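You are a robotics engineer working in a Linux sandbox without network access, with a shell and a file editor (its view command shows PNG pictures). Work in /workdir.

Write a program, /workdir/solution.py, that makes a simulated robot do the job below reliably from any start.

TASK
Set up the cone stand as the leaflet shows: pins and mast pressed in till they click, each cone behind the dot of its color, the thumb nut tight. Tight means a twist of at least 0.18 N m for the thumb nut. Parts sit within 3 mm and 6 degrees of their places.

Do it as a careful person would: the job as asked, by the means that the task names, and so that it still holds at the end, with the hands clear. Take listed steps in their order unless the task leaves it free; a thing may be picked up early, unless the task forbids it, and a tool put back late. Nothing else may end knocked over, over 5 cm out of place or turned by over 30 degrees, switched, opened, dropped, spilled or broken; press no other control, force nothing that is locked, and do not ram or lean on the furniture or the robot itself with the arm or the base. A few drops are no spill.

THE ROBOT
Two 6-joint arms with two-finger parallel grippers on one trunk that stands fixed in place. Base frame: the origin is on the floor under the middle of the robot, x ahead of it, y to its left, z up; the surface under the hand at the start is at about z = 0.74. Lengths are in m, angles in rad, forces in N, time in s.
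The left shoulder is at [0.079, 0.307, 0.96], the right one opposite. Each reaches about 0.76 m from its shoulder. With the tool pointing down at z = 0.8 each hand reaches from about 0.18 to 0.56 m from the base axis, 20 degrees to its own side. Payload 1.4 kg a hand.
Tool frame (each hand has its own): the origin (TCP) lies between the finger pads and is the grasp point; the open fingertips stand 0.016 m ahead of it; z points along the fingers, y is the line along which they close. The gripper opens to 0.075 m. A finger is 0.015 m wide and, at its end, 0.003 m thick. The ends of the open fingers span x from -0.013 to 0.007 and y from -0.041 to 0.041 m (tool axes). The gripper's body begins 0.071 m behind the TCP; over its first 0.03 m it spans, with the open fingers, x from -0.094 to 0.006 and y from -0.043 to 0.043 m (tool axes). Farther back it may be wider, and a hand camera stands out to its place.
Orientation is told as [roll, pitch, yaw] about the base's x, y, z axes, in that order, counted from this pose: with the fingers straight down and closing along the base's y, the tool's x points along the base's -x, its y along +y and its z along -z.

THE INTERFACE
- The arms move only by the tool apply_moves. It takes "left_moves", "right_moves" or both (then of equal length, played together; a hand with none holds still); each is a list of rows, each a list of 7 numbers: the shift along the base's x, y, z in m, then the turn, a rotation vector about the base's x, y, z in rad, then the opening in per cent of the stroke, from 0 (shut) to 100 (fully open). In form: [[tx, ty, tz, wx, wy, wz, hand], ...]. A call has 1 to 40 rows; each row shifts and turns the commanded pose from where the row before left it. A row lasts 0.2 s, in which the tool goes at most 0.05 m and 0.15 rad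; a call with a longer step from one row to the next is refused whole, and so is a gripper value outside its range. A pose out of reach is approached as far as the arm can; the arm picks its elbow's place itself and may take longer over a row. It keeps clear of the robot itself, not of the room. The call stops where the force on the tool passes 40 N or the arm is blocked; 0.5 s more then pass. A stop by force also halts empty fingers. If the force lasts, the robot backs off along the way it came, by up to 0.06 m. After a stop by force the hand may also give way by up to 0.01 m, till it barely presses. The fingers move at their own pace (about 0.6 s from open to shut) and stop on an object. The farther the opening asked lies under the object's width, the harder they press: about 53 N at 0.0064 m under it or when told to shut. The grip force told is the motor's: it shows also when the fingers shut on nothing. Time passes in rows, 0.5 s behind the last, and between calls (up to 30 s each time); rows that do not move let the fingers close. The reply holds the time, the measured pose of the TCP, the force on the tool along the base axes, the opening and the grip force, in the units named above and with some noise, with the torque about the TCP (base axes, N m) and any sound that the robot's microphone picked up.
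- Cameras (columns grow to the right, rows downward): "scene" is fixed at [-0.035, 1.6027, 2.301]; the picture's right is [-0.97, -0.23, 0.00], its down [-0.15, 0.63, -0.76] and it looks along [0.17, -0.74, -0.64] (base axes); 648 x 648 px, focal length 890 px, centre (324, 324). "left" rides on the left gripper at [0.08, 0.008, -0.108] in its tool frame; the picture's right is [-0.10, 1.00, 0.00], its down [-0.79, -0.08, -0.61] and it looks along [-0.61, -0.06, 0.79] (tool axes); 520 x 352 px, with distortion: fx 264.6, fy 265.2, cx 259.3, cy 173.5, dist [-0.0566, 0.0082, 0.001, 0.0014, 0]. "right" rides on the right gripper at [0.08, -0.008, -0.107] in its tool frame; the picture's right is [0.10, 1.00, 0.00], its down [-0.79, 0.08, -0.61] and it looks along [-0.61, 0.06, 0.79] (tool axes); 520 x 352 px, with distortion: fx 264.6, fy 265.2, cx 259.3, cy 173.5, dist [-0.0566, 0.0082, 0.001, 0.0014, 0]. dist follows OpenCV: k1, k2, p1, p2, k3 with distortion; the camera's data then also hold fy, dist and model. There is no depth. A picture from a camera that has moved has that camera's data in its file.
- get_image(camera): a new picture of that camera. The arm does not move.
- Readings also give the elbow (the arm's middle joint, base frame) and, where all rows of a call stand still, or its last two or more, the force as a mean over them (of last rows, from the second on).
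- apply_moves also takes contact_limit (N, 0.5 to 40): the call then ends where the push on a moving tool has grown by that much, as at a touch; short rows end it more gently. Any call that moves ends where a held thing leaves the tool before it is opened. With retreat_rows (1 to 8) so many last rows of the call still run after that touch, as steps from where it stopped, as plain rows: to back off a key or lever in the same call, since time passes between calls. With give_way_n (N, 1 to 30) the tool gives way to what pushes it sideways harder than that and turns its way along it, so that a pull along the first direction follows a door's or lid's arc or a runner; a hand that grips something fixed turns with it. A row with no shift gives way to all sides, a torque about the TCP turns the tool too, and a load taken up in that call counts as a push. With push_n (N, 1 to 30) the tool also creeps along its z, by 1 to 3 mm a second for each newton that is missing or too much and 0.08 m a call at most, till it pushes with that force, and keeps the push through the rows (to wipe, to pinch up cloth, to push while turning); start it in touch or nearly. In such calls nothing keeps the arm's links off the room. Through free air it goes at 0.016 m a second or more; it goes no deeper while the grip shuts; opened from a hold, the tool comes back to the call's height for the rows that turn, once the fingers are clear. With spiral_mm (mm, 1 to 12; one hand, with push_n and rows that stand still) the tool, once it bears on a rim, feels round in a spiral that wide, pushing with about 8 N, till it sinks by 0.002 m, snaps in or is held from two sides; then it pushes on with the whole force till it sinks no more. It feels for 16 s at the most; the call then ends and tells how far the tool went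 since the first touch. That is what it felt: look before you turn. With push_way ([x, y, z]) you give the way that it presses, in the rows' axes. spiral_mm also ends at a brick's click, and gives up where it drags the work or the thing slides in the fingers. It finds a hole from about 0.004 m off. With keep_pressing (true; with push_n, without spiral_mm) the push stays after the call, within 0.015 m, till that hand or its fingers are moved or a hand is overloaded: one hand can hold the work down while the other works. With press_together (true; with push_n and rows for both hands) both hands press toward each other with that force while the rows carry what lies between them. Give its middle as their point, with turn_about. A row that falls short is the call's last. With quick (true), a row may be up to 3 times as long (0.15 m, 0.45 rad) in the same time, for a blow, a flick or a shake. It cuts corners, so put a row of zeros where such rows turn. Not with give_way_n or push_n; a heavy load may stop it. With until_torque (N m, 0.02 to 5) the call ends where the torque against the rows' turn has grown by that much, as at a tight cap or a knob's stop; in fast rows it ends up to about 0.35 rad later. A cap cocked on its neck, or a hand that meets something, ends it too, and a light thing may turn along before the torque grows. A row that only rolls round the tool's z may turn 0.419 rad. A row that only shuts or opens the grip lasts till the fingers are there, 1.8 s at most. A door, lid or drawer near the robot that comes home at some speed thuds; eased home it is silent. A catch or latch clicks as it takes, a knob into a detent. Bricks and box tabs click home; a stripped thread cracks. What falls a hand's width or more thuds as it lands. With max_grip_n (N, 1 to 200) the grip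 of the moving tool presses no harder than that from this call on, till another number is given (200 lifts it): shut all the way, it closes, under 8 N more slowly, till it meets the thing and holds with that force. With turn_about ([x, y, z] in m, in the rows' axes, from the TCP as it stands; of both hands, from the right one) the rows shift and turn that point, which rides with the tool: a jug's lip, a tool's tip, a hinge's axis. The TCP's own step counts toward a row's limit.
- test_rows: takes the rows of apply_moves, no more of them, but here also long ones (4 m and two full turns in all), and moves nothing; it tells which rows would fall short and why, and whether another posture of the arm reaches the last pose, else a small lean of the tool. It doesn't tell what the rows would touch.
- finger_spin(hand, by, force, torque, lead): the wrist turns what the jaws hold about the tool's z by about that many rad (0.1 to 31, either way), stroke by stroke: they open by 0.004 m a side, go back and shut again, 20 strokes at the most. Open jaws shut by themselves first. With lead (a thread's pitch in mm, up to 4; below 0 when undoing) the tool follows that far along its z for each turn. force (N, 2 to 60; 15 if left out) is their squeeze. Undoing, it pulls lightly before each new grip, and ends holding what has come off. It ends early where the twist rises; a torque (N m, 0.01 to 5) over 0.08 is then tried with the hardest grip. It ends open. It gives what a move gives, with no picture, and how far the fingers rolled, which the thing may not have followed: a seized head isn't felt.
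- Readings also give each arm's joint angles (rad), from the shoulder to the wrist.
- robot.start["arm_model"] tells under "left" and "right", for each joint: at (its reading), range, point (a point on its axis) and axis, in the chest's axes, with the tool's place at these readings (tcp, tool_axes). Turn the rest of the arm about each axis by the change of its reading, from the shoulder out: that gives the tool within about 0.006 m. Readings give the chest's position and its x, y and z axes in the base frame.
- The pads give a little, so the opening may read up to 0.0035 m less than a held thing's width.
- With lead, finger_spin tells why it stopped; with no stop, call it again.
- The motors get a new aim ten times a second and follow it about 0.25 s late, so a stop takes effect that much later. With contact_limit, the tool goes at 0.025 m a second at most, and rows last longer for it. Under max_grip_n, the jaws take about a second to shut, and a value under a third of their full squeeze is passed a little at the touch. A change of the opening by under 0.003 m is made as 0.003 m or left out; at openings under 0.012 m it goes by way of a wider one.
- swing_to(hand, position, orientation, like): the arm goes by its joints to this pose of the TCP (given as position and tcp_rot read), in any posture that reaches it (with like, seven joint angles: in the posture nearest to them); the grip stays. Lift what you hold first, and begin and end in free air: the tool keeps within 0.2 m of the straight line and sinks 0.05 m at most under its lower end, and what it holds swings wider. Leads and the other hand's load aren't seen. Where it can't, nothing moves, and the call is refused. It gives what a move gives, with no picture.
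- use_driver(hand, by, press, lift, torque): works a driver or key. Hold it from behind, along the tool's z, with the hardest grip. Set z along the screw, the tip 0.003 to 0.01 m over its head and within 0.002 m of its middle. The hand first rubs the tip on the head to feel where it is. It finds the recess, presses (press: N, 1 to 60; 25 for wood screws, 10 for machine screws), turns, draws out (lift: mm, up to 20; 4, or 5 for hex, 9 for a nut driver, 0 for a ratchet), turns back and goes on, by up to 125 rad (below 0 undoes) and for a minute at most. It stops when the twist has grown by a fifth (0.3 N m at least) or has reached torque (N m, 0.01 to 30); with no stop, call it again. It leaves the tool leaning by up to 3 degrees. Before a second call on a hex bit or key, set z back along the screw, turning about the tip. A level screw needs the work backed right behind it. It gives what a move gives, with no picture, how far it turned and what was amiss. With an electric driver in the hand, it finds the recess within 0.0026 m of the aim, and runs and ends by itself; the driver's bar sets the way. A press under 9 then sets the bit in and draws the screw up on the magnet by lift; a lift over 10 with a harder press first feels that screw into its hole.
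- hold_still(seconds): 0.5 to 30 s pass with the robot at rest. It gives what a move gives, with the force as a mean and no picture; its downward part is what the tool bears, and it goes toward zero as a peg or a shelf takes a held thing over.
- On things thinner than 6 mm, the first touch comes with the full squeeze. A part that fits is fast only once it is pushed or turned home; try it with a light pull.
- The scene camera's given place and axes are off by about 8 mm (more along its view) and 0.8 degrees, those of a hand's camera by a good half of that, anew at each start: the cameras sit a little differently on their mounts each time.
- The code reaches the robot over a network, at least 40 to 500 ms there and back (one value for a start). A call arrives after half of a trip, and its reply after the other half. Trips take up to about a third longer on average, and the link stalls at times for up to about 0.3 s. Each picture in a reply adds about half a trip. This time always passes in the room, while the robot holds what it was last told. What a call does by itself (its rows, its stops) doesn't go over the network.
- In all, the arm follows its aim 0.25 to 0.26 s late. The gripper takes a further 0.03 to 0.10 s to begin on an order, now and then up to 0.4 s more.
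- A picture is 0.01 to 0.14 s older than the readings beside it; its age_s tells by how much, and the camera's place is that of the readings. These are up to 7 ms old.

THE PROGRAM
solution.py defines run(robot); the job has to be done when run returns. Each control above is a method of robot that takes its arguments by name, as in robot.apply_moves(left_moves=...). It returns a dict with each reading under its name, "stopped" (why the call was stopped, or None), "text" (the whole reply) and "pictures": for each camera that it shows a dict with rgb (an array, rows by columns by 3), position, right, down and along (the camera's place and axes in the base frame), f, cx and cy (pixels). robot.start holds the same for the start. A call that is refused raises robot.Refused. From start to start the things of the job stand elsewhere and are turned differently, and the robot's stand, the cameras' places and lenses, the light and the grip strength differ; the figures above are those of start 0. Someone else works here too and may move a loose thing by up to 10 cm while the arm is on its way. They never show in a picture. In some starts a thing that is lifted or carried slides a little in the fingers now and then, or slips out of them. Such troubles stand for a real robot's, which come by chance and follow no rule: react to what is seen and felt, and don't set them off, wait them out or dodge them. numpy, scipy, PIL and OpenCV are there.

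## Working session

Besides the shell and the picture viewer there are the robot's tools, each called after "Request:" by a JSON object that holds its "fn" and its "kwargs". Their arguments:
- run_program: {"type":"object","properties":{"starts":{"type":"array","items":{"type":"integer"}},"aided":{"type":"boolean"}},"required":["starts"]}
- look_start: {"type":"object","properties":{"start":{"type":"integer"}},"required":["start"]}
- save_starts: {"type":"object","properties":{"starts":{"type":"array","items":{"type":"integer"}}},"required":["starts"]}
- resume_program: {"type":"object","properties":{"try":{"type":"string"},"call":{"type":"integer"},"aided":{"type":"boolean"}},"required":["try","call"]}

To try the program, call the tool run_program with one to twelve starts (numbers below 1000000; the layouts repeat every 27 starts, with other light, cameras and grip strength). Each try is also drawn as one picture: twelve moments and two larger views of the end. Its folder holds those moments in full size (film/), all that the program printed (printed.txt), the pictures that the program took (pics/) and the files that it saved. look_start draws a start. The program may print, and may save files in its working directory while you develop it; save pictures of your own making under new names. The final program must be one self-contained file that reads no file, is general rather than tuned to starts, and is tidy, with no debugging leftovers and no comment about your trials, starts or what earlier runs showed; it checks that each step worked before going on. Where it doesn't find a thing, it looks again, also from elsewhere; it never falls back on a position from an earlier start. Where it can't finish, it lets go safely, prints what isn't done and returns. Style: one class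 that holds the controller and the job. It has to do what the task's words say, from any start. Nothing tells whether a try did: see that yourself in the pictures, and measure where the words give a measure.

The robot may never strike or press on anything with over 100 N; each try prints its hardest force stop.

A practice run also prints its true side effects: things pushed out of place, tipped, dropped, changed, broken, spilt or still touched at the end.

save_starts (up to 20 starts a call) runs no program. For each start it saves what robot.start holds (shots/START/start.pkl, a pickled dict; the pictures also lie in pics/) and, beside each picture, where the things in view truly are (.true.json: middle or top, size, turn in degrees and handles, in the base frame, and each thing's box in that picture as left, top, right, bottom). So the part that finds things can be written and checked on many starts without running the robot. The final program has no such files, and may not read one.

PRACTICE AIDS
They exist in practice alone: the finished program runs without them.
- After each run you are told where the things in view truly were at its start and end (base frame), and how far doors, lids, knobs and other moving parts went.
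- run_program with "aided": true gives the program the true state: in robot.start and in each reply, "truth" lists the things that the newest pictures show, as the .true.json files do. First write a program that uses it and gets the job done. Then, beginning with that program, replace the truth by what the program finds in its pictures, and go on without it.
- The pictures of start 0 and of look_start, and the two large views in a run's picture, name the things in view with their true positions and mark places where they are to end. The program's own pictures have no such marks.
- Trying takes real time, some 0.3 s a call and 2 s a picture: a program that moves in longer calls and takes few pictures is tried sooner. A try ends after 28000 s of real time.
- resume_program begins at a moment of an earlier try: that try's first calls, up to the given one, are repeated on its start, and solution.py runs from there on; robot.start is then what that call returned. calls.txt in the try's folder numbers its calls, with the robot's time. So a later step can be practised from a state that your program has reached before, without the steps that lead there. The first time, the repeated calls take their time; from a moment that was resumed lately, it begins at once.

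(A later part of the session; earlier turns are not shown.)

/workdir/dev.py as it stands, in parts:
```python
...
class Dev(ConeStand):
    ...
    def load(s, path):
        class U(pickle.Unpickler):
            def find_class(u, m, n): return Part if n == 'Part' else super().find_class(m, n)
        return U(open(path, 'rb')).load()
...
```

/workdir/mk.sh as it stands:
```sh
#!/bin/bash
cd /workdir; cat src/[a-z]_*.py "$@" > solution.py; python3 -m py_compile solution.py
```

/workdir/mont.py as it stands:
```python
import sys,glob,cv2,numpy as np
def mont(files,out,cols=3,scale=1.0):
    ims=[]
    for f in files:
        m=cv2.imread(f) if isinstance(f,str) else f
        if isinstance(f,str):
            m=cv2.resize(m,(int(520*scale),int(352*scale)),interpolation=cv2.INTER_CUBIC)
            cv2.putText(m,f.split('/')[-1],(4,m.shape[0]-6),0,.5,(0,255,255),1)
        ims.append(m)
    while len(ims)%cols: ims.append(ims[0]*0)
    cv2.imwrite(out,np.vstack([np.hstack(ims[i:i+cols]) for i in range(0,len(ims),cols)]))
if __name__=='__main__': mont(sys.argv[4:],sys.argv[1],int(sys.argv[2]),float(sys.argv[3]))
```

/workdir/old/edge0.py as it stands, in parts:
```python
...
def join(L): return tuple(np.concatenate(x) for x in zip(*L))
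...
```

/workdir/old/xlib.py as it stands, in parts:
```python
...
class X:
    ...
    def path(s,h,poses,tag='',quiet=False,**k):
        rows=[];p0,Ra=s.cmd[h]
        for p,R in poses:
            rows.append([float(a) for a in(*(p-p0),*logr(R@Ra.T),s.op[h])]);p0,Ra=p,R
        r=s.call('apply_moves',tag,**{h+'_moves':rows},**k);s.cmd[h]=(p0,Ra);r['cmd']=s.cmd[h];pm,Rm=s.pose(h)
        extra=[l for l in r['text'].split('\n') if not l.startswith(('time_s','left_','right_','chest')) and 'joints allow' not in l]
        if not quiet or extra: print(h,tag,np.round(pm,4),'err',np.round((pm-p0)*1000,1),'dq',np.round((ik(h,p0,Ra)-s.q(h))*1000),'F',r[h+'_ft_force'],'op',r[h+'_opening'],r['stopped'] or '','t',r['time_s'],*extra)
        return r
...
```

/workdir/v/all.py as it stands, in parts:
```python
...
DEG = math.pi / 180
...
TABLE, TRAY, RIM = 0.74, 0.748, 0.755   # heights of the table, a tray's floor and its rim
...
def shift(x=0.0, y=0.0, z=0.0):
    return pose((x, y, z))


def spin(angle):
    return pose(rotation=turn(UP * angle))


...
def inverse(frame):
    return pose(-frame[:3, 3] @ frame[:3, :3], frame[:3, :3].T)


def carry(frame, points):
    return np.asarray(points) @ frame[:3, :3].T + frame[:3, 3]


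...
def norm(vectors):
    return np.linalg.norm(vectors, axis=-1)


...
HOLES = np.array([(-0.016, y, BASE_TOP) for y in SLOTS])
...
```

```bash
cd /workdir && cat src/f_plan.py
```

```text
    # ---- planning a grasp

    def grasp_pose(self, part, way):
        """The tool's pose for taking a part.

        A way gives the hand's azimuth in the part's frame, its lean, its roll, the share of the part's
        tilt that it follows, and how far past the part's middle it grips.
        """
        spec, stance = GRIPS[part.kind], part.frame @ part.stance
        tipped, tilt = np.cross(UP, stance[:3, 2]), tilt_of(stance)
        level = turn(-unit(tipped) * tilt * (1 - way.follow * (tilt > 5 * DEG)))
        frame = pose(carry(stance @ spin(way.azimuth), (way.past, 0, spec.height)), level @ stance[:3, :3])
        tool = frame @ spin(way.azimuth) @ about_x(way.roll) @ hand_pose((0, 0, 0), 0, way.lean) @ shift(z=-spec.ahead)
        tips = balls_at(tool, hand_balls(part.wide)[:FINGER_BALLS])
        up, low = frame[:3, 2], TABLE + 2 * MM
        if part.fallen:
            up, low = UP, min(self.ground(place_of(frame)), frame[2, 3] - FALLEN_SECTIONS[part.kind][1] * MM)
        return pose(up * max(0.0, low - (tips[:, 2] - tips[:, 3]).min())) @ tool

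    def ease(self, hand, tools, opening, others, own, least=None):
        """Up to 1: how much room the joints and the hand have at all of some poses; 0 if too little.

        Only the gripper's body has to keep clear of the blocks called own.
        """
        poses, least = [], least or self.least
        for tool in tools:
            poses.append(self.joints(hand, tool))
            if joint_room(poses[-1]) < 0.25 * least:
                return 0.0
        worst = 1.0
        for q in poses:
            balls = self.balls(hand, q, opening, False)
            worst = min(worst, joint_room(q) / 0.2, clearance(balls, others) / 0.015,
                        clearance(balls[FINGER_BALLS:], own) / 0.015)
            if balls[0, 0] < 0.33:    # the robot keeps off its own body by its readings
                worst = min(worst, clearance(balls_at(forward(hand.side, q)[0], hand_balls(opening)), TRUNK) / 0.015 - 0.33)
            if worst < least:
                return 0.0
        return worst * (1 - 0.04 * abs(poses[0][5]) - 0.1 * abs(poses[0][4] - math.pi / 2))

    def surroundings(self, part, place=None):
        """The blocks of other things, and those of a part and of what it sits in or goes into."""
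        parent = part.parent if place is None else place.parent
        spot = (part.frame if place is None else place_frame(place))[:2, 3]
        near = [p for p in self.parts if p is part or p.frame is not None and parent is not None and (
            p is self.base is parent or p.kind != 'rack' and norm(p.frame[:2, 3] - spot) < 0.01)]
        if place is None and parent is None and self.ground(carry(part.frame, UP * GRIPS[part.kind].height)) > RIM:
            near.append(self.base)
        own = [piece for p in near if p is not part or place is None for piece in blocks_of(p)]
        return np.array(self.blocks(near)), np.array([floor(TRAY - 0.004)] + self.rims + own)

    def taking(self, hand, part, way, others, own, least=None):
        """The ease of a grasp; it is less near a tray's rim, out of the camera's sight, or like one that failed."""
        spec, tool = GRIPS[part.kind], self.grasp_pose(part, way)
        tools = [tool, shift(z=spec.lift) @ tool, tool @ shift(z=-0.045), tool @ shift(z=-0.09)]
        raised = (tool[2, 3] - carry(part.frame, UP * spec.height)[2]) * part.fallen
        ease = 0.0 if raised > 0.011 else self.ease(hand, tools, part.wide, others, own, least) * (1 - 10 * raised)
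        if ease == 0:
            return ease
        if tool[2, 3] < RIM + 0.04:
            tips = np.vstack([balls_at(tool, hand_balls(width)[:FINGER_BALLS]) for width in (part.wide, spec.width)])
            ease *= np.clip(0.6 + clearance(tips, self.rims) / 0.01, 0.25, 1)
        for start, loss in ((tools[2], 0.8), (tools[3], 0.4)) if tool[0, 3] < 0.3 else ():
            if clearance(np.linspace([*place_of(start @ hand.mount), 0], [*place_of(tool), 0], 16), TRUNK) < 0.003:
                ease *= loss
        misses = [gap(failed, tool) for other, failed in self.failures if other is hand]
        return ease * 0.3 ** sum(norm(miss[:3]) < 0.02 and norm(miss[3:]) < 12 * DEG for miss in misses)

    def styles(self, part, fetching):
        """Each hand's name with each lean and offset that it may hold a part with."""
        grips = [(lean, 0) for lean in GRIPS[part.kind].leans] + FETCHING.get(part.kind, []) * fetching
        if part.fallen:
            grips = [(lean, 0) for lean in RIGHTING + LEVEL * fetching]
        return [(hand.name, *grip) for hand in self.hands for grip in grips]

    def takings(self, part, fetching=False):
        """For each style: the ease of the best way to take a part, and that way."""
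        spec, blocks, tilt, found = GRIPS[part.kind], self.surroundings(part), tilt_of(part.frame @ part.stance), {}
        fits = [(1, 0)] + [(0.5, 0), (0, 0)] * (tilt > 5 * DEG and not part.fallen)
        fits += [(1, roll) for roll in (-9, 9, -17, 17) + (-24, 24) * fetching if part.parent is None]
        for name, lean, past in self.styles(part, fetching):
            hand, best = self.hands[name == 'right'], (0.0, None)
            for follow, roll in fits:
                worth = 1 - (abs(roll) + (1 - follow) * tilt / DEG) / 30
                for azimuth in spec.azimuths if worth > best[0] else ():
                    way = Record(azimuth=azimuth * DEG, lean=lean * DEG, follow=follow, roll=roll * DEG, past=past * MM)
                    best = max(best, (worth * self.taking(hand, part, way, *blocks), way), key=lambda pair: pair[0])
            found[name, lean, past] = best
        return found

    def settings(self, hand, part, grip, place):
        """The ease of setting a part down at a place, for each turn about the place's z."""
        spec, blocks, eases = GRIPS[part.kind], self.surroundings(part, place), {}
        for angle in spec.turns:
            tool = place_frame(place) @ spin(angle * DEG) @ inverse(grip)
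            tools = [tool, shift(z=place.entry + HOVER) @ tool, tool @ shift(z=-0.05)]
            askew = abs(tool[2, 1]) > (0.15 if lies(place.seat) else 0.85)
            eases[angle] = 0.0 if askew else self.ease(hand, tools, spec.width + 0.014, *blocks)
        return eases

    @staticmethod
    def widest_stroke(eases):
        """The longest run of turns (degrees, lowest and highest) that are all easy."""
        runs = [list(run) for easy, run in itertools.groupby(range(-360, 360, 15), lambda a: eases[a % 360] > 0.35)
                if easy]
        longest = max(runs, key=len, default=[0])
        return longest[0], longest[-1]

    def leaving(self, part, place):
        """A function that tells, for a style, the ease of the best way to set a part down at a place."""
        return functools.lru_cache(None)(lambda name, *grip: max(
            self.settings(self.hands[name == 'right'], part, plain_grip(part, *grip), place).values()))

    def softness(self, hand, tool, point):
        """How far the command has to lead for each newton that a point is pressed down with."""
        q = self.joints_for(hand, tool)
        pressing = q + lead_for(hand.side, q, point, -UP)
        return norm(place_of(forward(hand.side, pressing)[0]) - place_of(forward(hand.side, q)[0]))

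    def firm_plan(self, part):
        """The grasp of a part in its place that presses it best, or turns it farthest at a stroke."""
        plans = []
        for (name, lean, _), (ease, way) in self.takings(part).items():
            hand = self.hands[name == 'right']
            if ease > 0 and part is self.nut:
                low, high = self.widest_stroke(self.settings(hand, part, plain_grip(part, lean), part.place))
                middle = Record(azimuth=(low + high) / 2 * DEG, lean=lean * DEG, follow=1, roll=0, past=0)
                way = middle if self.taking(hand, part, middle, *self.surroundings(part)) else way
                ease = min(ease, 0.5) * min(high - low, 165) / 165 * (1 - 0.012 * lean)
            elif ease > 0:
                ease = min(ease, 0.5) * MM / self.softness(hand, self.grasp_pose(part, way), place_of(part.frame))
            plans.append(Record(part=part, hand=hand, way=way, ease=ease))
        best = max(plans, key=lambda plan: plan.ease)
        if best.ease == 0:
            raise RuntimeError(f'there is no way to fasten the {part.kind}')
        return best

    def pair_up(self, part, place, takings, leaving):
        """The best plan that takes a part to a place; its ease is 0 if there is none."""
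        def ease(style):
            _, lean, past = style
            worth = max(0.4, 1 - 0.012 * abs(lean - GRIPS[part.kind].leans[0])) * (0.85 - 0.003 * abs(past) if past else 1)
            return takings[style][0] and min(takings[style][0], leaving(*style)) * worth

        style = max(takings, key=ease)
        return Record(part=part, place=place, hand=self.hands[style[0] == 'right'], way=takings[style][1], ease=ease(style))

    def next_plan(self, parts, places):
        """Shares places out among parts and chooses what to do first: far places before near ones."""
        takings = [self.takings(part) for part in parts]
        leavings = [self.leaving(parts[0], place) for place in places]
        table = [[self.pair_up(part, place, taking, leaving) for place, leaving in zip(places, leavings)]
                 for part, taking in zip(parts, takings)]
        choices = [[row[k] for row, k in zip(table, order)] for order in itertools.permutations(range(len(places)))]
        plans = max((plans for plans in choices if all(p.part.colour == p.place.colour for p in plans)),
                    key=lambda plans: sum(math.log(plan.ease + 0.01) for plan in plans))
        return max(plans, key=lambda plan: (
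            min(plan.ease, 0.4), round(norm(place_of(place_frame(plan.place)) - shoulder(plan.hand.side)), 2),
            plan.ease))

    def spare_places(self, part, keep_out=()):
        """Places on the ground where a part can be set down: standing, lying as it fell, or tipped to right itself."""
        seats = [] if part.kind in RACK_SEATS or part.overturned else self.free_seats(part, np.eye(4), keep_out)[:20]
        for yaw in (0, 90, 180, 270) if lies(part.frame) else ():
            seats += self.free_seats(part, spin(yaw * DEG) @ FALLEN.get(part.kind, TIPPED), keep_out)[:5]
        return [new_place(part.kind, None, seat) for seat in seats]

    def free_seats(self, part, posture, keep_out):
        """Poses on free, level ground for a part in a posture, the best first."""
        half = abs(carry(posture, HULLS[part.kind]))[:, :2].max(0) + 0.012 * part.overturned
        reach = np.int32(np.minimum(half + 0.008, 0.75 * half + 0.015) / CELL) * 2 + 1
        blocks, spots = np.array(self.clutter + self.part_blocks([part]) + list(keep_out)), []
        for ground, height in ((self.bare, TABLE), (self.tray, TRAY)):
            level = cv2.erode(np.uint8(ground), np.ones(reach, np.uint8))[::3, ::3] > 0
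            for x, y in CELLS[::3, ::3][level]:
                away = math.hypot(x - 0.06, abs(y) - 0.3)
                if 0.24 < away < 0.55:
                    room = clearance(balls_at(shift(x, y, height) @ posture, BALLS[part.kind]), blocks)
                    if room > 0.012:
                        spots.append((abs(away - 0.36) + 0.25 * abs(y) + 0.2 * norm(part.frame[:2, 3] - (x, y))
                                      - 4 * min(room, 0.045), x, y, height))
        chosen = []
        for _, *spot in sorted(spots):
            if all(math.dist(spot, other) > 0.045 for other in chosen):
                chosen.append(spot)
        return [shift(*spot) @ posture for spot in chosen]

    def spare_place(self, part):
        """Where a held part can be put down for now; as a last resort, just where it was taken."""
        places = self.rack_places(part) + self.spare_places(part) + [new_place(part.kind, None, part.origin @ part.grip)]
        for self.least, place in itertools.product((ROOMY, BARELY), places):
            if max(self.settings(part.hand, part, part.grip, place).values()) > 0:
                return place
        raise RuntimeError(f'there is no place to put the {part.kind} down')

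    def spare_plan(self, part, places, keep_out=()):
        """A plan that sets a part down on the ground, from where it can reach one of its places; or None."""
        takings = {style: taking for style, taking in self.takings(part, True).items() if taking[0] > 0}
        onward = [self.leaving(part, place) for place in places]
        origin, best = part.frame, None
        for place in self.spare_places(part, keep_out) if takings else ():
            plan = self.pair_up(part, place, takings, self.leaving(part, place))
            if plan.ease > (best.ease if best else 0) and places and not part.overturned:
                part.frame = place.seat
                again = self.takings(part)
                plan.ease = min(plan.ease, max(self.pair_up(part, None, again, leaving).ease for leaving in onward))
                part.frame = origin
            if best is None or plan.ease > best.ease:
                best = plan
            if best.ease > 0.55:
                break
        return best if best and best.ease > 0 else None

    def clearing_plan(self, part):
        """A plan that takes away what keeps the hands from a part, or None.  The mast waits in its socket."""
        near = [other for other in self.parts if other is not part and other.kind in ORDER[1:] and not other.place
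                and other.moves < 3 and norm(other.frame[:2, 3] - part.frame[:2, 3]) < 0.25]
        for other in sorted(near, key=lambda other: norm(other.frame[:2, 3] - part.frame[:2, 3])):
            frame, other.frame = other.frame, None
            helps = any(ease for ease, _ in self.takings(part, True).values())
            other.frame = frame
            if helps:
                plan = (self.next_plan([other], self.free_places('mast')) if other is self.mast
                        else self.spare_plan(other, [], [block(part.frame, 0, 0, 0.14, TABLE, TABLE + 0.1)]))
                if plan and plan.ease > 0:
                    return plan
        return None

    def best_move(self, parts, places):
        """The plan for the next of some parts, or for a move that makes it easier."""
        plan = self.next_plan(parts, places)
        if plan.ease < 0.35 and plan.part.moves < 2 or plan.ease == 0 and plan.part.moves < 9:
            spare = self.spare_plan(plan.part, [place for place in places if place.colour == plan.part.colour])
            if spare and spare.ease > 1.4 * plan.ease:
                return spare
        return plan if plan.ease > 0 else self.clearing_plan(plan.part) or plan
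```

```bash
cd /workdir && cat > t69.py <<'EOF'
import pickle,glob,os,sys,types,__main__
from off import *
R=[]
for r in sorted(glob.glob('runs/03[01578]_*')):
    if not os.path.exists(r+'/log.pkl'): continue
    try: L=pickle.load(open(r+'/log.pkl','rb'))['shots']
    except Exception as e: print(r,e);continue
    out={}
    for s in L:
        T=s['truth'] or ()
        b=[t for t in T if 'stand base' in t['name']]
        if not b: continue
        f=shift(*b[0]['centre'][:2],TABLE)@spin((b[0]['yaw']+90)*DEG)
        for t in T:
            if t['name'].endswith('thread cone') and abs(t['centre'][2]-.807)<.004:
                p=carry(inverse(f),t['centre']);k=norm(HOLES[:,:2]-p[:2]).argmin();d=(p-HOLES[k])[:2]*1000
                if norm(d)<10: out[t['name'].split()[0]]=(k,d,t['centre'][2],t['tilt'])
    if out: print(r[5:],' '.join(f'{k}:{d} z{z*1000:.0f} t{t}' for k,d,z,t in out.values()));R+=[[*v[1],v[0]] for v in out.values()]
    del L
R=np.array(R);print(R.mean(0),R.std(0),np.sort(norm(R[:,:2]))[-12:])
EOF
python3 t69.py; grep -h "confirm cone" runs/040_start255/log.txt
```

```text
030_start27 0:[-0. -2.] z807 t0 1:[ 2. -1.] z807 t0 2:[-0. -1.] z807 t0 3:[ 2. -2.] z807 t0
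030_start28 0:[ 0.6 -0. ] z807 t0 1:[ 0.8 -1.2] z807 t0 2:[ 0.1 -0.2] z807 t0 3:[-1.7 -1.2] z807 t0
030_start30 0:[ 1. -1.] z807 t0 1:[1. 0.] z807 t0 2:[ 1. -0.] z807 t0 3:[-0. -0.] z807 t0
030_start33 0:[1. 0.] z807 t0 1:[ 1. -1.] z807 t0 2:[ 1. -2.] z807 t0 3:[-0. -2.] z807 t0
030_start35 0:[-1.4 -0.2] z807 t0 1:[ 0.2 -0.5] z807 t0 2:[0.7 0.2] z807 t0 3:[-0.7 -1.3] z807 t0
030_start40 0:[ 1.1 -0.2] z807 t0 1:[ 1.4 -0.2] z807 t0 2:[1.6 0.7] z807 t0 3:[-1.1 -1.3] z807 t0
030_start42 0:[ 1.9 -0.7] z807 t0 1:[-0.4 -1.7] z807 t0 2:[1.4 0.2] z807 t0 3:[ 1.1 -0.8] z807 t0
030_start46 0:[1.4 0.2] z807 t0 1:[ 1.5 -0.9] z807 t0 2:[ 0.6 -1.2] z807 t0 3:[ 0.5 -0.3] z807 t0
030_start48 0:[ 1.3 -0.3] z807 t0 1:[1.1 0.4] z807 t0 2:[0.8 0.2] z807 t0 3:[ 0.4 -1.1] z807 t0
030_start53 0:[ 1.4 -1.7] z807 t0 1:[ 1.4 -0.9] z807 t0 2:[ 1.4 -1.1] z807 t0 3:[ 1.4 -0.2] z807 t0
031_start29 0:[ 0.8 -0.1] z807 t0 1:[1.8 0.4] z807 t0 2:[ 2.9 -0.2] z807 t0 3:[2.9 0.1] z807 t0
031_start34 0:[ 0.9 -0.7] z807 t0 1:[ 0.6 -0.7] z807 t0 2:[0.4 0.3] z807 t0 3:[-1.9 -0.7] z807 t0
031_start36 0:[-2.4 -0.7] z807 t0 1:[-1.1 -0.9] z807 t0 2:[-1.1 -0.6] z807 t0 3:[-0.7 -1.2] z807 t0
031_start37 0:[ 0.7 -1.4] z807 t0 1:[ 1.2 -1.5] z807 t0 2:[ 0.7 -1.5] z807 t0 3:[-0.8 -0.5] z807 t0
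031_start38 0:[1.5 0.6] z807 t0 1:[0.6 0. ] z807 t0 2:[ 0.5 -0. ] z807 t0 3:[1.3 0.4] z807 t0
031_start39 0:[0.5 0.3] z807 t0 1:[ 1.4 -0.9] z807 t0 2:[-0.6 -0.9] z807 t0 3:[ 1.3 -2.2] z807 t0
031_start41 0:[ 1.6 -0.1] z807 t0 1:[ 0.8 -1.2] z807 t0 2:[ 1.1 -0.3] z807 t0 3:[ 0.3 -1.3] z807 t0
031_start43 0:[-1.4 -1.5] z807 t0 1:[-2.   0.9] z807 t0 2:[0.9 0.8] z807 t0 3:[0.1 2.2] z807 t0
031_start44 0:[1.3 0.4] z807 t0 1:[ 1.1 -0.7] z807 t0 2:[ 0.9 -0.8] z807 t0 3:[-1.4 -0.1] z807 t0
031_start58 0:[-0.3 -1.4] z807 t0 1:[0.3 1.6] z807 t0 2:[-1.3 -1.4] z807 t0 3:[1.2 0.4] z807 t0
031_start59 0:[1.3 1.4] z807 t0 1:[ 1.1 -0.7] z807 t0 2:[-0.1 -0.9] z807 t0 3:[ 0.7 -1. ] z807 t0
031_start80 0:[-0.1 -1.2] z807 t0 1:[-1.5  0.1] z807 t0 2:[-0.8  0.7] z807 t0 3:[ 1.1 -0.6] z807 t0
035_start162 0:[-0.  0.] z807 t0 1:[-0. -1.] z807 t0 2:[-0.  0.] z807 t0 3:[ 2. -0.] z807 t0
035_start163 0:[ 1.6 -0.1] z807 t0 1:[ 1.8 -1.2] z807 t0 2:[ 1.1 -0.3] z807 t0 3:[ 0.3 -1.3] z807 t0
035_start166 0:[ 0.7 -0.4] z807 t0 2:[ 1.7 -0.5] z807 t0 3:[ 1.2 -1.5] z807 t0
035_start167 1:[1.  1.3] z807 t0 2:[-0.1  0.1] z807 t0 3:[ 1.7 -0.9] z807 t0 0:[ 0.4 -0.7] z807 t0
035_start171 0:[0.5 1. ] z807 t0 1:[ 1.2 -0.4] z807 t0 2:[1.7 0.3] z807 t0 3:[ 1.2 -0.1] z807 t0
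035_start172 0:[-1.1 -0.7] z807 t0 1:[ 0.6 -0.7] z807 t0 2:[ 1.4 -0.8] z807 t0 3:[ 2.1 -1.8] z807 t0
035_start183 0:[0.4 0.8] z807 t0 1:[ 0.9 -1.6] z807 t0 2:[ 0.7 -0.8] z807 t0 3:[ 0.5 -0.1] z807 t0
[ 0.6 -0.5  1.5] [1.  0.8 1.1] [2.2 2.2 2.2 2.2 2.2 2.2 2.5 2.6 2.7 2.8 2.9 2.9]
[418 t851] confirm cone [0.63, 0.78] [ 1.4 -0.2 -1.6  0.5  0.5  0.8]
[453 t919] confirm cone [0.9, 0.8] [ 1.5 -0.1 -1.4 -0.2 -0.   0.6]
[483 t972] confirm cone [0.92, 0.85] [ 0.6 -1.7 -1.2 -0.3 -0.1 -1.7]
[514 t1028] confirm cone [0.88, 0.92] [-2.3  0.3  1.2  0.3  0.7 -1. ]
```

```bash
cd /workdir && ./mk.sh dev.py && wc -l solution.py
```

```text
2707 solution.py
```

Request:
{"fn": "run_program", "kwargs": {"starts": [260,261,262,263,264,265,266,267,268,269,270,271]}}

```text
start 260: the program ran to its end; ended at 1675 s after 960 calls; force stops 0; side effects: none; picture: runs/041_start260/film.png
truly, at the start (base frame, m): cone stand base middle [0.488, -0.086, 0.762], turned -93.0 degrees; cone holder middle [0.348, 0.031, 0.755], turned 130.0 degrees; yellow thread cone middle [0.533, -0.433, 0.791], turned -61.0 degrees; cone holder middle [0.306, 0.195, 0.755], turned 64.0 degrees; green thread cone middle [0.442, -0.298, 0.791], turned 48.0 degrees; cone holder middle [0.416, 0.256, 0.763], turned 76.0 degrees; red thread cone middle [0.439, -0.454, 0.791], turned -90.0 degrees; cone holder middle [0.541, 0.389, 0.76], turned -175.0 degrees; blue thread cone middle [0.537, -0.32, 0.791], turned -79.0 degrees; thread guide bar middle [0.339, -0.229, 0.754], turned 82.0 degrees; spool pin middle [0.505, 0.327, 0.793], turned -91.0 degrees; spool pin middle [0.504, 0.267, 0.793], turned -91.0 degrees; spool pin middle [0.502, 0.207, 0.793], turned -91.0 degrees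; spool pin middle [0.501, 0.147, 0.793], turned -91.0 degrees; square mast middle [0.584, 0.266, 0.843], turned -91.0 degrees; thumb nut middle [0.577, 0.166, 0.755], turned -91.0 degrees
truly, at the end (base frame, m): cone stand base middle [0.39, -0.087, 0.762], turned -94.0 degrees; cone holder middle [0.383, 0.022, 0.776], turned 106.0 degrees; yellow thread cone middle [0.384, 0.022, 0.807], turned -4.0 degrees; green thread cone middle [0.378, -0.051, 0.807], turned 114.0 degrees; cone holder middle [0.378, -0.05, 0.776], turned 55.0 degrees; red thread cone middle [0.372, -0.122, 0.807], turned -5.0 degrees; blue thread cone middle [0.367, -0.194, 0.807], turned -9.0 degrees; thread guide bar middle [0.433, -0.09, 0.931], turned 89.0 degrees; square mast middle [0.433, -0.09, 0.856], turned -94.0 degrees; thumb nut middle [0.433, -0.09, 0.947], turned -123.0 degrees; cone stand thread parts board middle [0.455, -0.394, 0.744], turned -90.0 degrees; cone stand pin parts board middle [0.486, 0.264, 0.759], turned -90.0 degrees
Trouble: the bar has been moved.
Trouble: the pin is not where it was.
Trouble: the nut has been moved.
Trouble: the holder has been moved.
Trouble: the holder has been moved.
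Trouble: the stand does not show where it was.
The cone stand is set up.

start 261: the program ran to its end; ended at 1646 s after 803 calls; force stops 0; side effects: none; picture: runs/041_start261/film.png
truly, at the start (base frame, m): cone stand base middle [0.5, 0.027, 0.762], turned -90.0 degrees; cone holder middle [0.407, 0.518, 0.755], turned -3.0 degrees; yellow thread cone middle [0.558, -0.357, 0.791], turned -91.0 degrees; cone holder middle [0.348, 0.277, 0.763], turned 85.0 degrees; green thread cone middle [0.47, -0.211, 0.791], turned -91.0 degrees; cone holder middle [0.359, -0.046, 0.755], turned 179.0 degrees; red thread cone middle [0.458, -0.346, 0.791], turned -91.0 degrees; cone holder middle [0.575, 0.506, 0.755], turned 131.0 degrees; blue thread cone middle [0.55, -0.252, 0.791], turned -92.0 degrees; thread guide bar middle [0.388, -0.213, 0.756], turned -90.0 degrees; spool pin middle [0.48, 0.422, 0.793], turned -90.0 degrees; spool pin middle [0.48, 0.362, 0.793], turned -90.0 degrees; spool pin middle [0.48, 0.302, 0.793], turned -90.0 degrees; spool pin middle [0.48, 0.242, 0.793], turned -90.0 degrees; square mast middle [0.56, 0.362, 0.843], turned -90.0 degrees; thumb nut middle [0.555, 0.262, 0.755], turned -90.0 degrees
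truly, at the end (base frame, m): cone stand base middle [0.41, 0.033, 0.762], turned -89.0 degrees; cone holder middle [0.394, 0.069, 0.776], turned -64.0 degrees; yellow thread cone middle [0.393, 0.142, 0.807], turned -33.0 degrees; cone holder middle [0.393, 0.141, 0.776], turned 114.0 degrees; green thread cone middle [0.394, 0.068, 0.807], turned -46.0 degrees; cone holder middle [0.396, -0.076, 0.776], turned -143.0 degrees; red thread cone middle [0.395, -0.003, 0.807], turned -2.0 degrees; cone holder middle [0.395, -0.003, 0.776], turned 41.0 degrees; blue thread cone middle [0.397, -0.076, 0.807], turned -31.0 degrees; thread guide bar middle [0.453, 0.033, 0.931], turned -89.0 degrees; spool pin middle [0.394, -0.004, 0.79], turned -150.0 degrees; spool pin middle [0.395, -0.076, 0.79], turned -138.0 degrees; spool pin middle [0.394, 0.068, 0.79], turned -119.0 degrees; square mast middle [0.453, 0.033, 0.856], turned -89.0 degrees; thumb nut middle [0.453, 0.033, 0.947], turned -129.0 degrees; cone stand pin parts board middle [0.46, 0.331, 0.759], turned -90.0 degrees
Trouble: the right arm was stopped (stopped in row 4 (right hand): the held thing left the tool; the commanded pose is now the measured one).
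The cone stand is set up.

start 262: the program ran to its end; ended at 1870 s after 1018 calls; force stops 0; side effects: none; picture: runs/041_start262/film.png
truly, at the start (base frame, m): cone stand base middle [0.57, -0.073, 0.762], turned -93.0 degrees; cone holder middle [0.452, 0.162, 0.763], turned -156.0 degrees; yellow thread cone middle [0.559, -0.44, 0.791], turned 42.0 degrees; green thread cone middle [0.472, -0.281, 0.791], turned -164.0 degrees; cone holder middle [0.37, -0.006, 0.755], turned 85.0 degrees; red thread cone middle [0.477, -0.463, 0.791], turned -88.0 degrees; cone holder middle [0.382, -0.165, 0.755], turned -70.0 degrees; blue thread cone middle [0.563, -0.308, 0.791], turned -110.0 degrees; thread guide bar middle [0.378, -0.454, 0.756], turned -90.0 degrees; spool pin middle [0.536, 0.325, 0.793], turned -90.0 degrees; spool pin middle [0.536, 0.265, 0.793], turned -90.0 degrees; spool pin middle [0.536, 0.205, 0.793], turned -90.0 degrees; spool pin middle [0.536, 0.145, 0.793], turned -90.0 degrees; square mast middle [0.616, 0.265, 0.843], turned -90.0 degrees; thumb nut middle [0.611, 0.165, 0.755], turned -90.0 degrees; cone stand thread parts board middle [0.489, -0.403, 0.744], turned -88.0 degrees
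truly, at the end (base frame, m): cone stand base middle [0.4, -0.08, 0.762], turned -94.0 degrees; cone holder middle [0.388, -0.043, 0.776], turned -157.0 degrees; yellow thread cone middle [0.394, 0.03, 0.807], turned 96.0 degrees; green thread cone middle [0.388, -0.043, 0.807], turned -97.0 degrees; cone holder middle [0.393, 0.029, 0.776], turned 156.0 degrees; red thread cone middle [0.383, -0.115, 0.807], turned -6.0 degrees; blue thread cone middle [0.377, -0.187, 0.807], turned -59.0 degrees; thread guide bar middle [0.443, -0.083, 0.931], turned 90.0 degrees; square mast middle [0.443, -0.083, 0.856], turned 176.0 degrees; thumb nut middle [0.443, -0.083, 0.947], turned -135.0 degrees; cone stand thread parts board middle [0.489, -0.403, 0.744], turned -88.0 degrees
Trouble: the fingers did not close on the holder.
Trouble: there is no room to take the holder that way.
Trouble: there is no room to take the holder that way.
Trouble: there is no way to take the holder.
Trouble: the holder does not show in the fingers.
The cone stand is set up.

start 263: the program ran to its end; ended at 1361 s after 813 calls; force stops 0; side effects: none; picture: runs/041_start263/film.png
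truly, at the start (base frame, m): cone stand base middle [0.56, -0.027, 0.762], turned -90.0 degrees; cone holder middle [0.358, 0.296, 0.759], turned -176.0 degrees; yellow thread cone middle [0.615, -0.42, 0.791], turned -94.0 degrees; cone holder middle [0.43, 0.487, 0.755], turned -83.0 degrees; green thread cone middle [0.525, -0.232, 0.791], turned 24.0 degrees; cone holder middle [0.461, 0.18, 0.763], turned 37.0 degrees; red thread cone middle [0.516, -0.403, 0.791], turned -94.0 degrees; cone holder middle [0.38, 0.009, 0.755], turned -8.0 degrees; blue thread cone middle [0.626, -0.27, 0.791], turned -140.0 degrees; thread guide bar middle [0.448, -0.394, 0.756], turned 86.0 degrees; spool pin middle [0.536, 0.375, 0.793], turned -90.0 degrees; spool pin middle [0.536, 0.315, 0.793], turned -90.0 degrees; spool pin middle [0.536, 0.255, 0.793], turned -90.0 degrees; spool pin middle [0.536, 0.195, 0.793], turned -90.0 degrees; square mast middle [0.616, 0.315, 0.843], turned -90.0 degrees; thumb nut middle [0.602, 0.195, 0.755], turned 42.0 degrees
truly, at the end (base frame, m): cone stand base middle [0.413, -0.031, 0.762], turned -92.0 degrees; cone holder middle [0.398, 0.005, 0.776], turned 168.0 degrees; yellow thread cone middle [0.401, 0.077, 0.807], turned -33.0 degrees; cone holder middle [0.401, 0.078, 0.776], turned -147.0 degrees; green thread cone middle [0.398, 0.004, 0.807], turned 68.0 degrees; cone holder middle [0.394, -0.139, 0.776], turned 51.0 degrees; red thread cone middle [0.397, -0.067, 0.807], turned -5.0 degrees; cone holder middle [0.397, -0.067, 0.776], turned -28.0 degrees; blue thread cone middle [0.395, -0.14, 0.807], turned -89.0 degrees; thread guide bar middle [0.456, -0.033, 0.931], turned -92.0 degrees; square mast middle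 [0.456, -0.033, 0.856], turned 180.0 degrees; thumb nut middle [0.456, -0.033, 0.947], turned 11.0 degrees; cone stand thread parts board middle [0.535, -0.344, 0.744], turned -94.0 degrees; cone stand pin parts board middle [0.516, 0.285, 0.759], turned -90.0 degrees
The cone stand is set up.

start 264: the program ran to its end; ended at 1706 s after 849 calls; force stops 2, the hardest at 40 N; side effects: none; picture: runs/041_start264/film.png
truly, at the start (base frame, m): cone stand base middle [0.502, 0.076, 0.762], turned -85.0 degrees; cone holder middle [0.34, 0.176, 0.755], turned -177.0 degrees; yellow thread cone middle [0.557, -0.328, 0.791], turned -93.0 degrees; cone holder middle [0.601, 0.607, 0.755], turned 99.0 degrees; green thread cone middle [0.474, -0.179, 0.791], turned -93.0 degrees; cone holder middle [0.367, -0.023, 0.755], turned -102.0 degrees; red thread cone middle [0.458, -0.313, 0.791], turned -93.0 degrees; cone holder middle [0.598, 0.507, 0.763], turned 43.0 degrees; blue thread cone middle [0.575, -0.147, 0.791], turned -39.0 degrees; thread guide bar middle [0.416, -0.237, 0.756], turned -179.0 degrees; spool pin middle [0.486, 0.475, 0.793], turned -90.0 degrees; spool pin middle [0.486, 0.415, 0.793], turned -90.0 degrees; spool pin middle [0.486, 0.355, 0.793], turned -90.0 degrees; spool pin middle [0.486, 0.295, 0.793], turned -90.0 degrees; square mast middle [0.566, 0.415, 0.843], turned -90.0 degrees; thumb nut middle [0.561, 0.315, 0.755], turned -90.0 degrees
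truly, at the end (base frame, m): cone stand base middle [0.408, 0.079, 0.762], turned -84.0 degrees; cone holder middle [0.402, -0.031, 0.776], turned 180.0 degrees; yellow thread cone middle [0.383, 0.184, 0.807], turned -56.0 degrees; cone holder middle [0.382, 0.185, 0.776], turned 40.0 degrees; green thread cone middle [0.39, 0.113, 0.807], turned -61.0 degrees; cone holder middle [0.396, 0.041, 0.776], turned -57.0 degrees; red thread cone middle [0.397, 0.041, 0.807], turned -15.0 degrees; cone holder middle [0.389, 0.114, 0.776], turned 41.0 degrees; blue thread cone middle [0.402, -0.032, 0.807], turned 12.0 degrees; thread guide bar middle [0.451, 0.083, 0.931], turned -84.0 degrees; square mast middle [0.451, 0.083, 0.856], turned -175.0 degrees; thumb nut middle [0.451, 0.083, 0.947], turned -122.0 degrees; cone stand pin parts board middle [0.466, 0.385, 0.759], turned -90.0 degrees; cone stand thread parts board middle [0.476, -0.254, 0.744], turned -93.0 degrees
The cone stand is set up.

start 265: the program ran to its end; ended at 1295 s after 734 calls; force stops 0; side effects: none; picture: runs/041_start265/film.png
truly, at the start (base frame, m): cone stand base middle [0.392, -0.076, 0.762], turned -89.0 degrees; cone holder middle [0.21, 0.184, 0.759], turned -90.0 degrees; yellow thread cone middle [0.487, -0.449, 0.791], turned -83.0 degrees; cone holder middle [0.321, 0.31, 0.763], turned 105.0 degrees; green thread cone middle [0.378, -0.302, 0.791], turned 7.0 degrees; cone holder middle [0.333, 0.142, 0.763], turned 5.0 degrees; red thread cone middle [0.387, -0.452, 0.791], turned -83.0 degrees; cone holder middle [0.259, 0.037, 0.755], turned -150.0 degrees; blue thread cone middle [0.477, -0.329, 0.791], turned -83.0 degrees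; thread guide bar middle [0.222, -0.339, 0.748], turned -92.0 degrees; spool pin middle [0.386, 0.325, 0.793], turned -90.0 degrees; spool pin middle [0.386, 0.265, 0.793], turned -90.0 degrees; spool pin middle [0.386, 0.205, 0.793], turned -90.0 degrees; spool pin middle [0.386, 0.145, 0.793], turned -90.0 degrees; square mast middle [0.466, 0.265, 0.843], turned -90.0 degrees; thumb nut middle [0.461, 0.165, 0.755], turned -90.0 degrees
truly, at the end (base frame, m): cone stand base middle [0.393, -0.076, 0.762], turned -89.0 degrees; cone holder middle [0.378, -0.112, 0.776], turned -98.0 degrees; yellow thread cone middle [0.376, 0.03, 0.807], turned -64.0 degrees; green thread cone middle [0.377, -0.041, 0.807], turned 89.0 degrees; red thread cone middle [0.377, -0.113, 0.807], turned -96.0 degrees; cone holder middle [0.378, -0.185, 0.776], turned 148.0 degrees; blue thread cone middle [0.378, -0.185, 0.807], turned -128.0 degrees; thread guide bar middle [0.436, -0.076, 0.931], turned 94.0 degrees; square mast middle [0.436, -0.076, 0.856], turned -180.0 degrees; thumb nut middle [0.436, -0.076, 0.947], turned -140.0 degrees; cone stand thread parts board middle [0.394, -0.39, 0.744], turned -83.0 degrees; cone stand pin parts board middle [0.366, 0.24, 0.759], turned -90.0 degrees
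Trouble: the pin is not where it was.
The cone stand is set up.

start 266: the program ran to its end; ended at 1395 s after 827 calls; force stops 1, the hardest at 40 N; side effects: none; picture: runs/041_start266/film.png
truly, at the start (base frame, m): cone stand base middle [0.515, 0.015, 0.762], turned -96.0 degrees; yellow thread cone middle [0.58, -0.333, 0.791], turned -64.0 degrees; cone holder middle [0.364, 0.489, 0.76], turned -49.0 degrees; green thread cone middle [0.471, -0.217, 0.791], turned -89.0 degrees; cone holder middle [0.593, 0.417, 0.763], turned 85.0 degrees; red thread cone middle [0.465, -0.352, 0.791], turned -89.0 degrees; cone holder middle [0.409, 0.279, 0.763], turned 103.0 degrees; blue thread cone middle [0.556, -0.221, 0.791], turned -80.0 degrees; thread guide bar middle [0.348, -0.27, 0.756], turned -68.0 degrees; spool pin middle [0.486, 0.425, 0.793], turned -90.0 degrees; spool pin middle [0.486, 0.365, 0.793], turned -90.0 degrees; spool pin middle [0.486, 0.305, 0.793], turned -90.0 degrees; spool pin middle [0.486, 0.245, 0.793], turned -90.0 degrees; square mast middle [0.566, 0.365, 0.843], turned -90.0 degrees; thumb nut middle [0.561, 0.265, 0.755], turned -90.0 degrees; cone stand pin parts board middle [0.466, 0.335, 0.759], turned -90.0 degrees
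truly, at the end (base frame, m): cone stand base middle [0.409, 0.017, 0.762], turned -96.0 degrees; yellow thread cone middle [0.404, 0.127, 0.807], turned -14.0 degrees; red thread cone middle [0.391, -0.017, 0.807], turned -7.0 degrees; blue thread cone middle [0.383, -0.091, 0.807], turned -11.0 degrees; thread guide bar middle [0.452, 0.013, 0.931], turned 84.0 degrees; square mast middle [0.452, 0.013, 0.856], turned 173.0 degrees; thumb nut middle [0.452, 0.013, 0.947], turned -141.0 degrees; cone stand pin parts board middle [0.466, 0.335, 0.759], turned -90.0 degrees; cone stand thread parts board middle [0.478, -0.292, 0.744], turned -89.0 degrees
The cone stand is set up.

start 267: the program ran to its end; ended at 1304 s after 740 calls; force stops 0; side effects: none; picture: runs/041_start267/film.png
truly, at the start (base frame, m): cone stand base middle [0.404, -0.032, 0.762], turned -95.0 degrees; cone holder middle [0.506, 0.459, 0.755], turned -117.0 degrees; yellow thread cone middle [0.465, -0.429, 0.791], turned -94.0 degrees; cone holder middle [0.259, 0.028, 0.755], turned -32.0 degrees; green thread cone middle [0.386, -0.278, 0.791], turned -94.0 degrees; cone holder middle [0.293, 0.208, 0.763], turned 139.0 degrees; red thread cone middle [0.366, -0.412, 0.791], turned -94.0 degrees; cone holder middle [0.233, -0.139, 0.755], turned 111.0 degrees; blue thread cone middle [0.479, -0.309, 0.791], turned -94.0 degrees; thread guide bar middle [0.286, -0.346, 0.756], turned -94.0 degrees; spool pin middle [0.386, 0.375, 0.793], turned -90.0 degrees; spool pin middle [0.386, 0.315, 0.793], turned -90.0 degrees; spool pin middle [0.386, 0.255, 0.793], turned -90.0 degrees; spool pin middle [0.386, 0.195, 0.793], turned -90.0 degrees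; square mast middle [0.466, 0.315, 0.843], turned -90.0 degrees; thumb nut middle [0.469, 0.228, 0.755], turned -121.0 degrees
truly, at the end (base frame, m): cone stand base middle [0.404, -0.032, 0.762], turned -95.0 degrees; cone holder middle [0.399, 0.078, 0.776], turned -162.0 degrees; yellow thread cone middle [0.4, 0.079, 0.807], turned -40.0 degrees; cone holder middle [0.379, -0.138, 0.776], turned -77.0 degrees; green thread cone middle [0.392, 0.005, 0.807], turned -30.0 degrees; cone holder middle [0.392, 0.006, 0.776], turned 122.0 degrees; red thread cone middle [0.387, -0.067, 0.807], turned 3.0 degrees; cone holder middle [0.386, -0.066, 0.776], turned 161.0 degrees; blue thread cone middle [0.379, -0.138, 0.807], turned -17.0 degrees; thread guide bar middle [0.447, -0.036, 0.931], turned 85.0 degrees; spool pin middle [0.379, -0.138, 0.79], turned -125.0 degrees; square mast middle [0.447, -0.036, 0.856], turned -95.0 degrees; thumb nut middle [0.447, -0.036, 0.947], turned -170.0 degrees; cone stand thread parts board middle [0.385, -0.353, 0.744], turned -94.0 degrees; cone stand pin parts board middle [0.366, 0.285, 0.759], turned -90.0 degrees
The cone stand is set up.

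start 268: the program ran to its end; ended at 1460 s after 860 calls; force stops 0; side effects: none; picture: runs/041_start268/film.png
truly, at the start (base frame, m): cone stand base middle [0.47, -0.085, 0.762], turned -90.0 degrees; cone holder middle [0.367, 0.352, 0.763], turned 108.0 degrees; yellow thread cone middle [0.507, -0.458, 0.791], turned -83.0 degrees; cone holder middle [0.662, 0.247, 0.755], turned -37.0 degrees; green thread cone middle [0.401, -0.324, 0.791], turned -83.0 degrees; cone holder middle [0.351, 0.031, 0.755], turned 26.0 degrees; red thread cone middle [0.407, -0.459, 0.791], turned -83.0 degrees; cone holder middle [0.331, -0.17, 0.755], turned 175.0 degrees; blue thread cone middle [0.499, -0.338, 0.791], turned -83.0 degrees; thread guide bar middle [0.316, -0.409, 0.756], turned -83.0 degrees; spool pin middle [0.427, 0.335, 0.793], turned -91.0 degrees; spool pin middle [0.426, 0.275, 0.793], turned -91.0 degrees; spool pin middle [0.424, 0.215, 0.793], turned -91.0 degrees; spool pin middle [0.423, 0.155, 0.793], turned -91.0 degrees; square mast middle [0.506, 0.273, 0.843], turned -91.0 degrees; thumb nut middle [0.484, 0.159, 0.755], turned -15.0 degrees
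truly, at the end (base frame, m): cone stand base middle [0.389, -0.088, 0.762], turned -91.0 degrees; cone holder middle [0.375, 0.02, 0.776], turned -28.0 degrees; yellow thread cone middle [0.376, 0.02, 0.807], turned -21.0 degrees; cone holder middle [0.373, -0.124, 0.776], turned -113.0 degrees; green thread cone middle [0.374, -0.053, 0.807], turned -7.0 degrees; cone holder middle [0.374, -0.052, 0.776], turned -7.0 degrees; red thread cone middle [0.374, -0.126, 0.807], turned 10.0 degrees; blue thread cone middle [0.371, -0.197, 0.807], turned -11.0 degrees; thread guide bar middle [0.432, -0.089, 0.931], turned 92.0 degrees; square mast middle [0.432, -0.089, 0.856], turned 178.0 degrees; thumb nut middle [0.432, -0.089, 0.947], turned -63.0 degrees; cone stand thread parts board middle [0.415, -0.398, 0.744], turned -83.0 degrees; cone stand pin parts board middle [0.405, 0.245, 0.759], turned -91.0 degrees
Trouble: the fingers did not get round the pin.
The cone stand is set up.

start 269: the program ran to its end; ended at 1627 s after 851 calls; force stops 0; side effects: none; picture: runs/041_start269/film.png
truly, at the start (base frame, m): cone stand base middle [0.416, -0.029, 0.762], turned -86.0 degrees; cone holder middle [0.244, 0.188, 0.763], turned 82.0 degrees; yellow thread cone middle [0.438, -0.412, 0.791], turned -91.0 degrees; cone holder middle [0.223, 0.291, 0.761], turned 114.0 degrees; green thread cone middle [0.34, -0.258, 0.791], turned 18.0 degrees; cone holder middle [0.276, -0.098, 0.755], turned 79.0 degrees; red thread cone middle [0.339, -0.4, 0.791], turned -91.0 degrees; cone holder middle [0.266, -0.009, 0.755], turned 145.0 degrees; blue thread cone middle [0.447, -0.243, 0.791], turned -116.0 degrees; thread guide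 bar middle [0.215, -0.273, 0.755], turned -84.0 degrees; spool pin middle [0.383, 0.385, 0.793], turned -87.0 degrees; spool pin middle [0.386, 0.325, 0.793], turned -87.0 degrees; spool pin middle [0.39, 0.265, 0.793], turned -87.0 degrees; spool pin middle [0.393, 0.205, 0.793], turned -87.0 degrees; square mast middle [0.466, 0.33, 0.843], turned -87.0 degrees; thumb nut middle [0.467, 0.229, 0.755], turned -87.0 degrees
truly, at the end (base frame, m): cone stand base middle [0.416, -0.029, 0.762], turned -86.0 degrees; cone holder middle [0.398, 0.005, 0.776], turned 14.0 degrees; yellow thread cone middle [0.393, 0.077, 0.807], turned -27.0 degrees; cone holder middle [0.403, -0.067, 0.776], turned 156.0 degrees; green thread cone middle [0.398, 0.004, 0.807], turned 80.0 degrees; cone holder middle [0.393, 0.077, 0.776], turned 68.0 degrees; red thread cone middle [0.402, -0.068, 0.807], turned 4.0 degrees; cone holder middle [0.407, -0.139, 0.776], turned 89.0 degrees; blue thread cone middle [0.407, -0.14, 0.807], turned -55.0 degrees; thread guide bar middle [0.459, -0.027, 0.931], turned -86.0 degrees; square mast middle [0.459, -0.026, 0.856], turned -176.0 degrees; thumb nut middle [0.459, -0.026, 0.947], turned -132.0 degrees; cone stand thread parts board middle [0.355, -0.34, 0.744], turned -91.0 degrees; cone stand pin parts board middle [0.368, 0.294, 0.759], turned -87.0 degrees
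Trouble: the holder has been moved.
The cone stand is set up.

start 270: the program ran to its end; ended at 1363 s after 794 calls; force stops 0; side effects: none; picture: runs/041_start270/film.png
truly, at the start (base frame, m): cone stand base middle [0.456, -0.08, 0.762], turned -90.0 degrees; cone holder middle [0.365, 0.287, 0.763], turned -61.0 degrees; yellow thread cone middle [0.487, -0.445, 0.791], turned -176.0 degrees; cone holder middle [0.308, -0.07, 0.755], turned 138.0 degrees; green thread cone middle [0.391, -0.284, 0.791], turned -74.0 degrees; cone holder middle [0.366, 0.202, 0.763], turned 81.0 degrees; red thread cone middle [0.401, -0.452, 0.791], turned -87.0 degrees; cone holder middle [0.272, 0.222, 0.762], turned 167.0 degrees; blue thread cone middle [0.483, -0.317, 0.791], turned 115.0 degrees; thread guide bar middle [0.304, -0.442, 0.756], turned 95.0 degrees; spool pin middle [0.426, 0.324, 0.793], turned -86.0 degrees; spool pin middle [0.43, 0.264, 0.793], turned -86.0 degrees; spool pin middle [0.434, 0.204, 0.793], turned -86.0 degrees; spool pin middle [0.438, 0.145, 0.793], turned -86.0 degrees; square mast middle [0.509, 0.27, 0.843], turned -86.0 degrees; thumb nut middle [0.511, 0.17, 0.755], turned -86.0 degrees
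truly, at the end (base frame, m): cone stand base middle [0.389, -0.082, 0.762], turned -90.0 degrees; yellow thread cone middle [0.375, 0.027, 0.807], turned -117.0 degrees; green thread cone middle [0.374, -0.047, 0.807], turned 0.0 degrees; cone holder middle [0.375, 0.026, 0.776], turned 38.0 degrees; red thread cone middle [0.374, -0.119, 0.807], turned 24.0 degrees; blue thread cone middle [0.373, -0.19, 0.807], turned -172.0 degrees; thread guide bar middle [0.433, -0.082, 0.931], turned -91.0 degrees; square mast middle [0.432, -0.082, 0.856], turned 180.0 degrees; thumb nut middle [0.432, -0.082, 0.947], turned -137.0 degrees; cone stand thread parts board middle [0.413, -0.391, 0.744], turned -87.0 degrees; cone stand pin parts board middle [0.412, 0.233, 0.759], turned -86.0 degrees
Trouble: a pose is out of the right arm's reach.
The cone stand is set up.

start 271: the program ran to its end; ended at 1439 s after 828 calls; force stops 1, the hardest at 40 N; side effects: none; picture: runs/041_start271/film.png
truly, at the start (base frame, m): cone stand base middle [0.493, -0.142, 0.762], turned -87.0 degrees; cone holder middle [0.348, 0.267, 0.763], turned 160.0 degrees; yellow thread cone middle [0.57, -0.498, 0.791], turned 94.0 degrees; cone holder middle [0.628, 0.099, 0.759], turned -57.0 degrees; green thread cone middle [0.464, -0.377, 0.791], turned -89.0 degrees; cone holder middle [0.447, 0.268, 0.763], turned -83.0 degrees; red thread cone middle [0.455, -0.512, 0.791], turned -89.0 degrees; cone holder middle [0.358, 0.037, 0.761], turned -32.0 degrees; blue thread cone middle [0.546, -0.377, 0.791], turned -3.0 degrees; thread guide bar middle [0.37, -0.453, 0.756], turned -89.0 degrees; spool pin middle [0.497, 0.208, 0.793], turned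 -92.0 degrees; spool pin middle [0.494, 0.148, 0.793], turned -92.0 degrees; spool pin middle [0.492, 0.088, 0.793], turned -92.0 degrees; square mast middle [0.577, 0.205, 0.843], turned -92.0 degrees; thumb nut middle [0.568, 0.105, 0.755], turned -92.0 degrees; cone stand thread parts board middle [0.47, -0.452, 0.744], turned -89.0 degrees
truly, at the end (base frame, m): cone stand base middle [0.355, -0.144, 0.762], turned -87.0 degrees; cone holder middle [0.335, -0.037, 0.776], turned 32.0 degrees; yellow thread cone middle [0.335, -0.038, 0.807], turned 151.0 degrees; cone holder middle [0.341, -0.181, 0.776], turned -109.0 degrees; green thread cone middle [0.338, -0.108, 0.807], turned -118.0 degrees; cone holder middle [0.338, -0.108, 0.776], turned -129.0 degrees; red thread cone middle [0.34, -0.182, 0.807], turned -101.0 degrees; blue thread cone middle [0.343, -0.253, 0.807], turned -31.0 degrees; thread guide bar middle [0.398, -0.142, 0.931], turned 93.0 degrees; square mast middle [0.398, -0.142, 0.856], turned -177.0 degrees; thumb nut middle [0.398, -0.142, 0.947], turned -142.0 degrees; cone stand thread parts board middle [0.47, -0.452, 0.744], turned -89.0 degrees
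The cone stand is set up.
```

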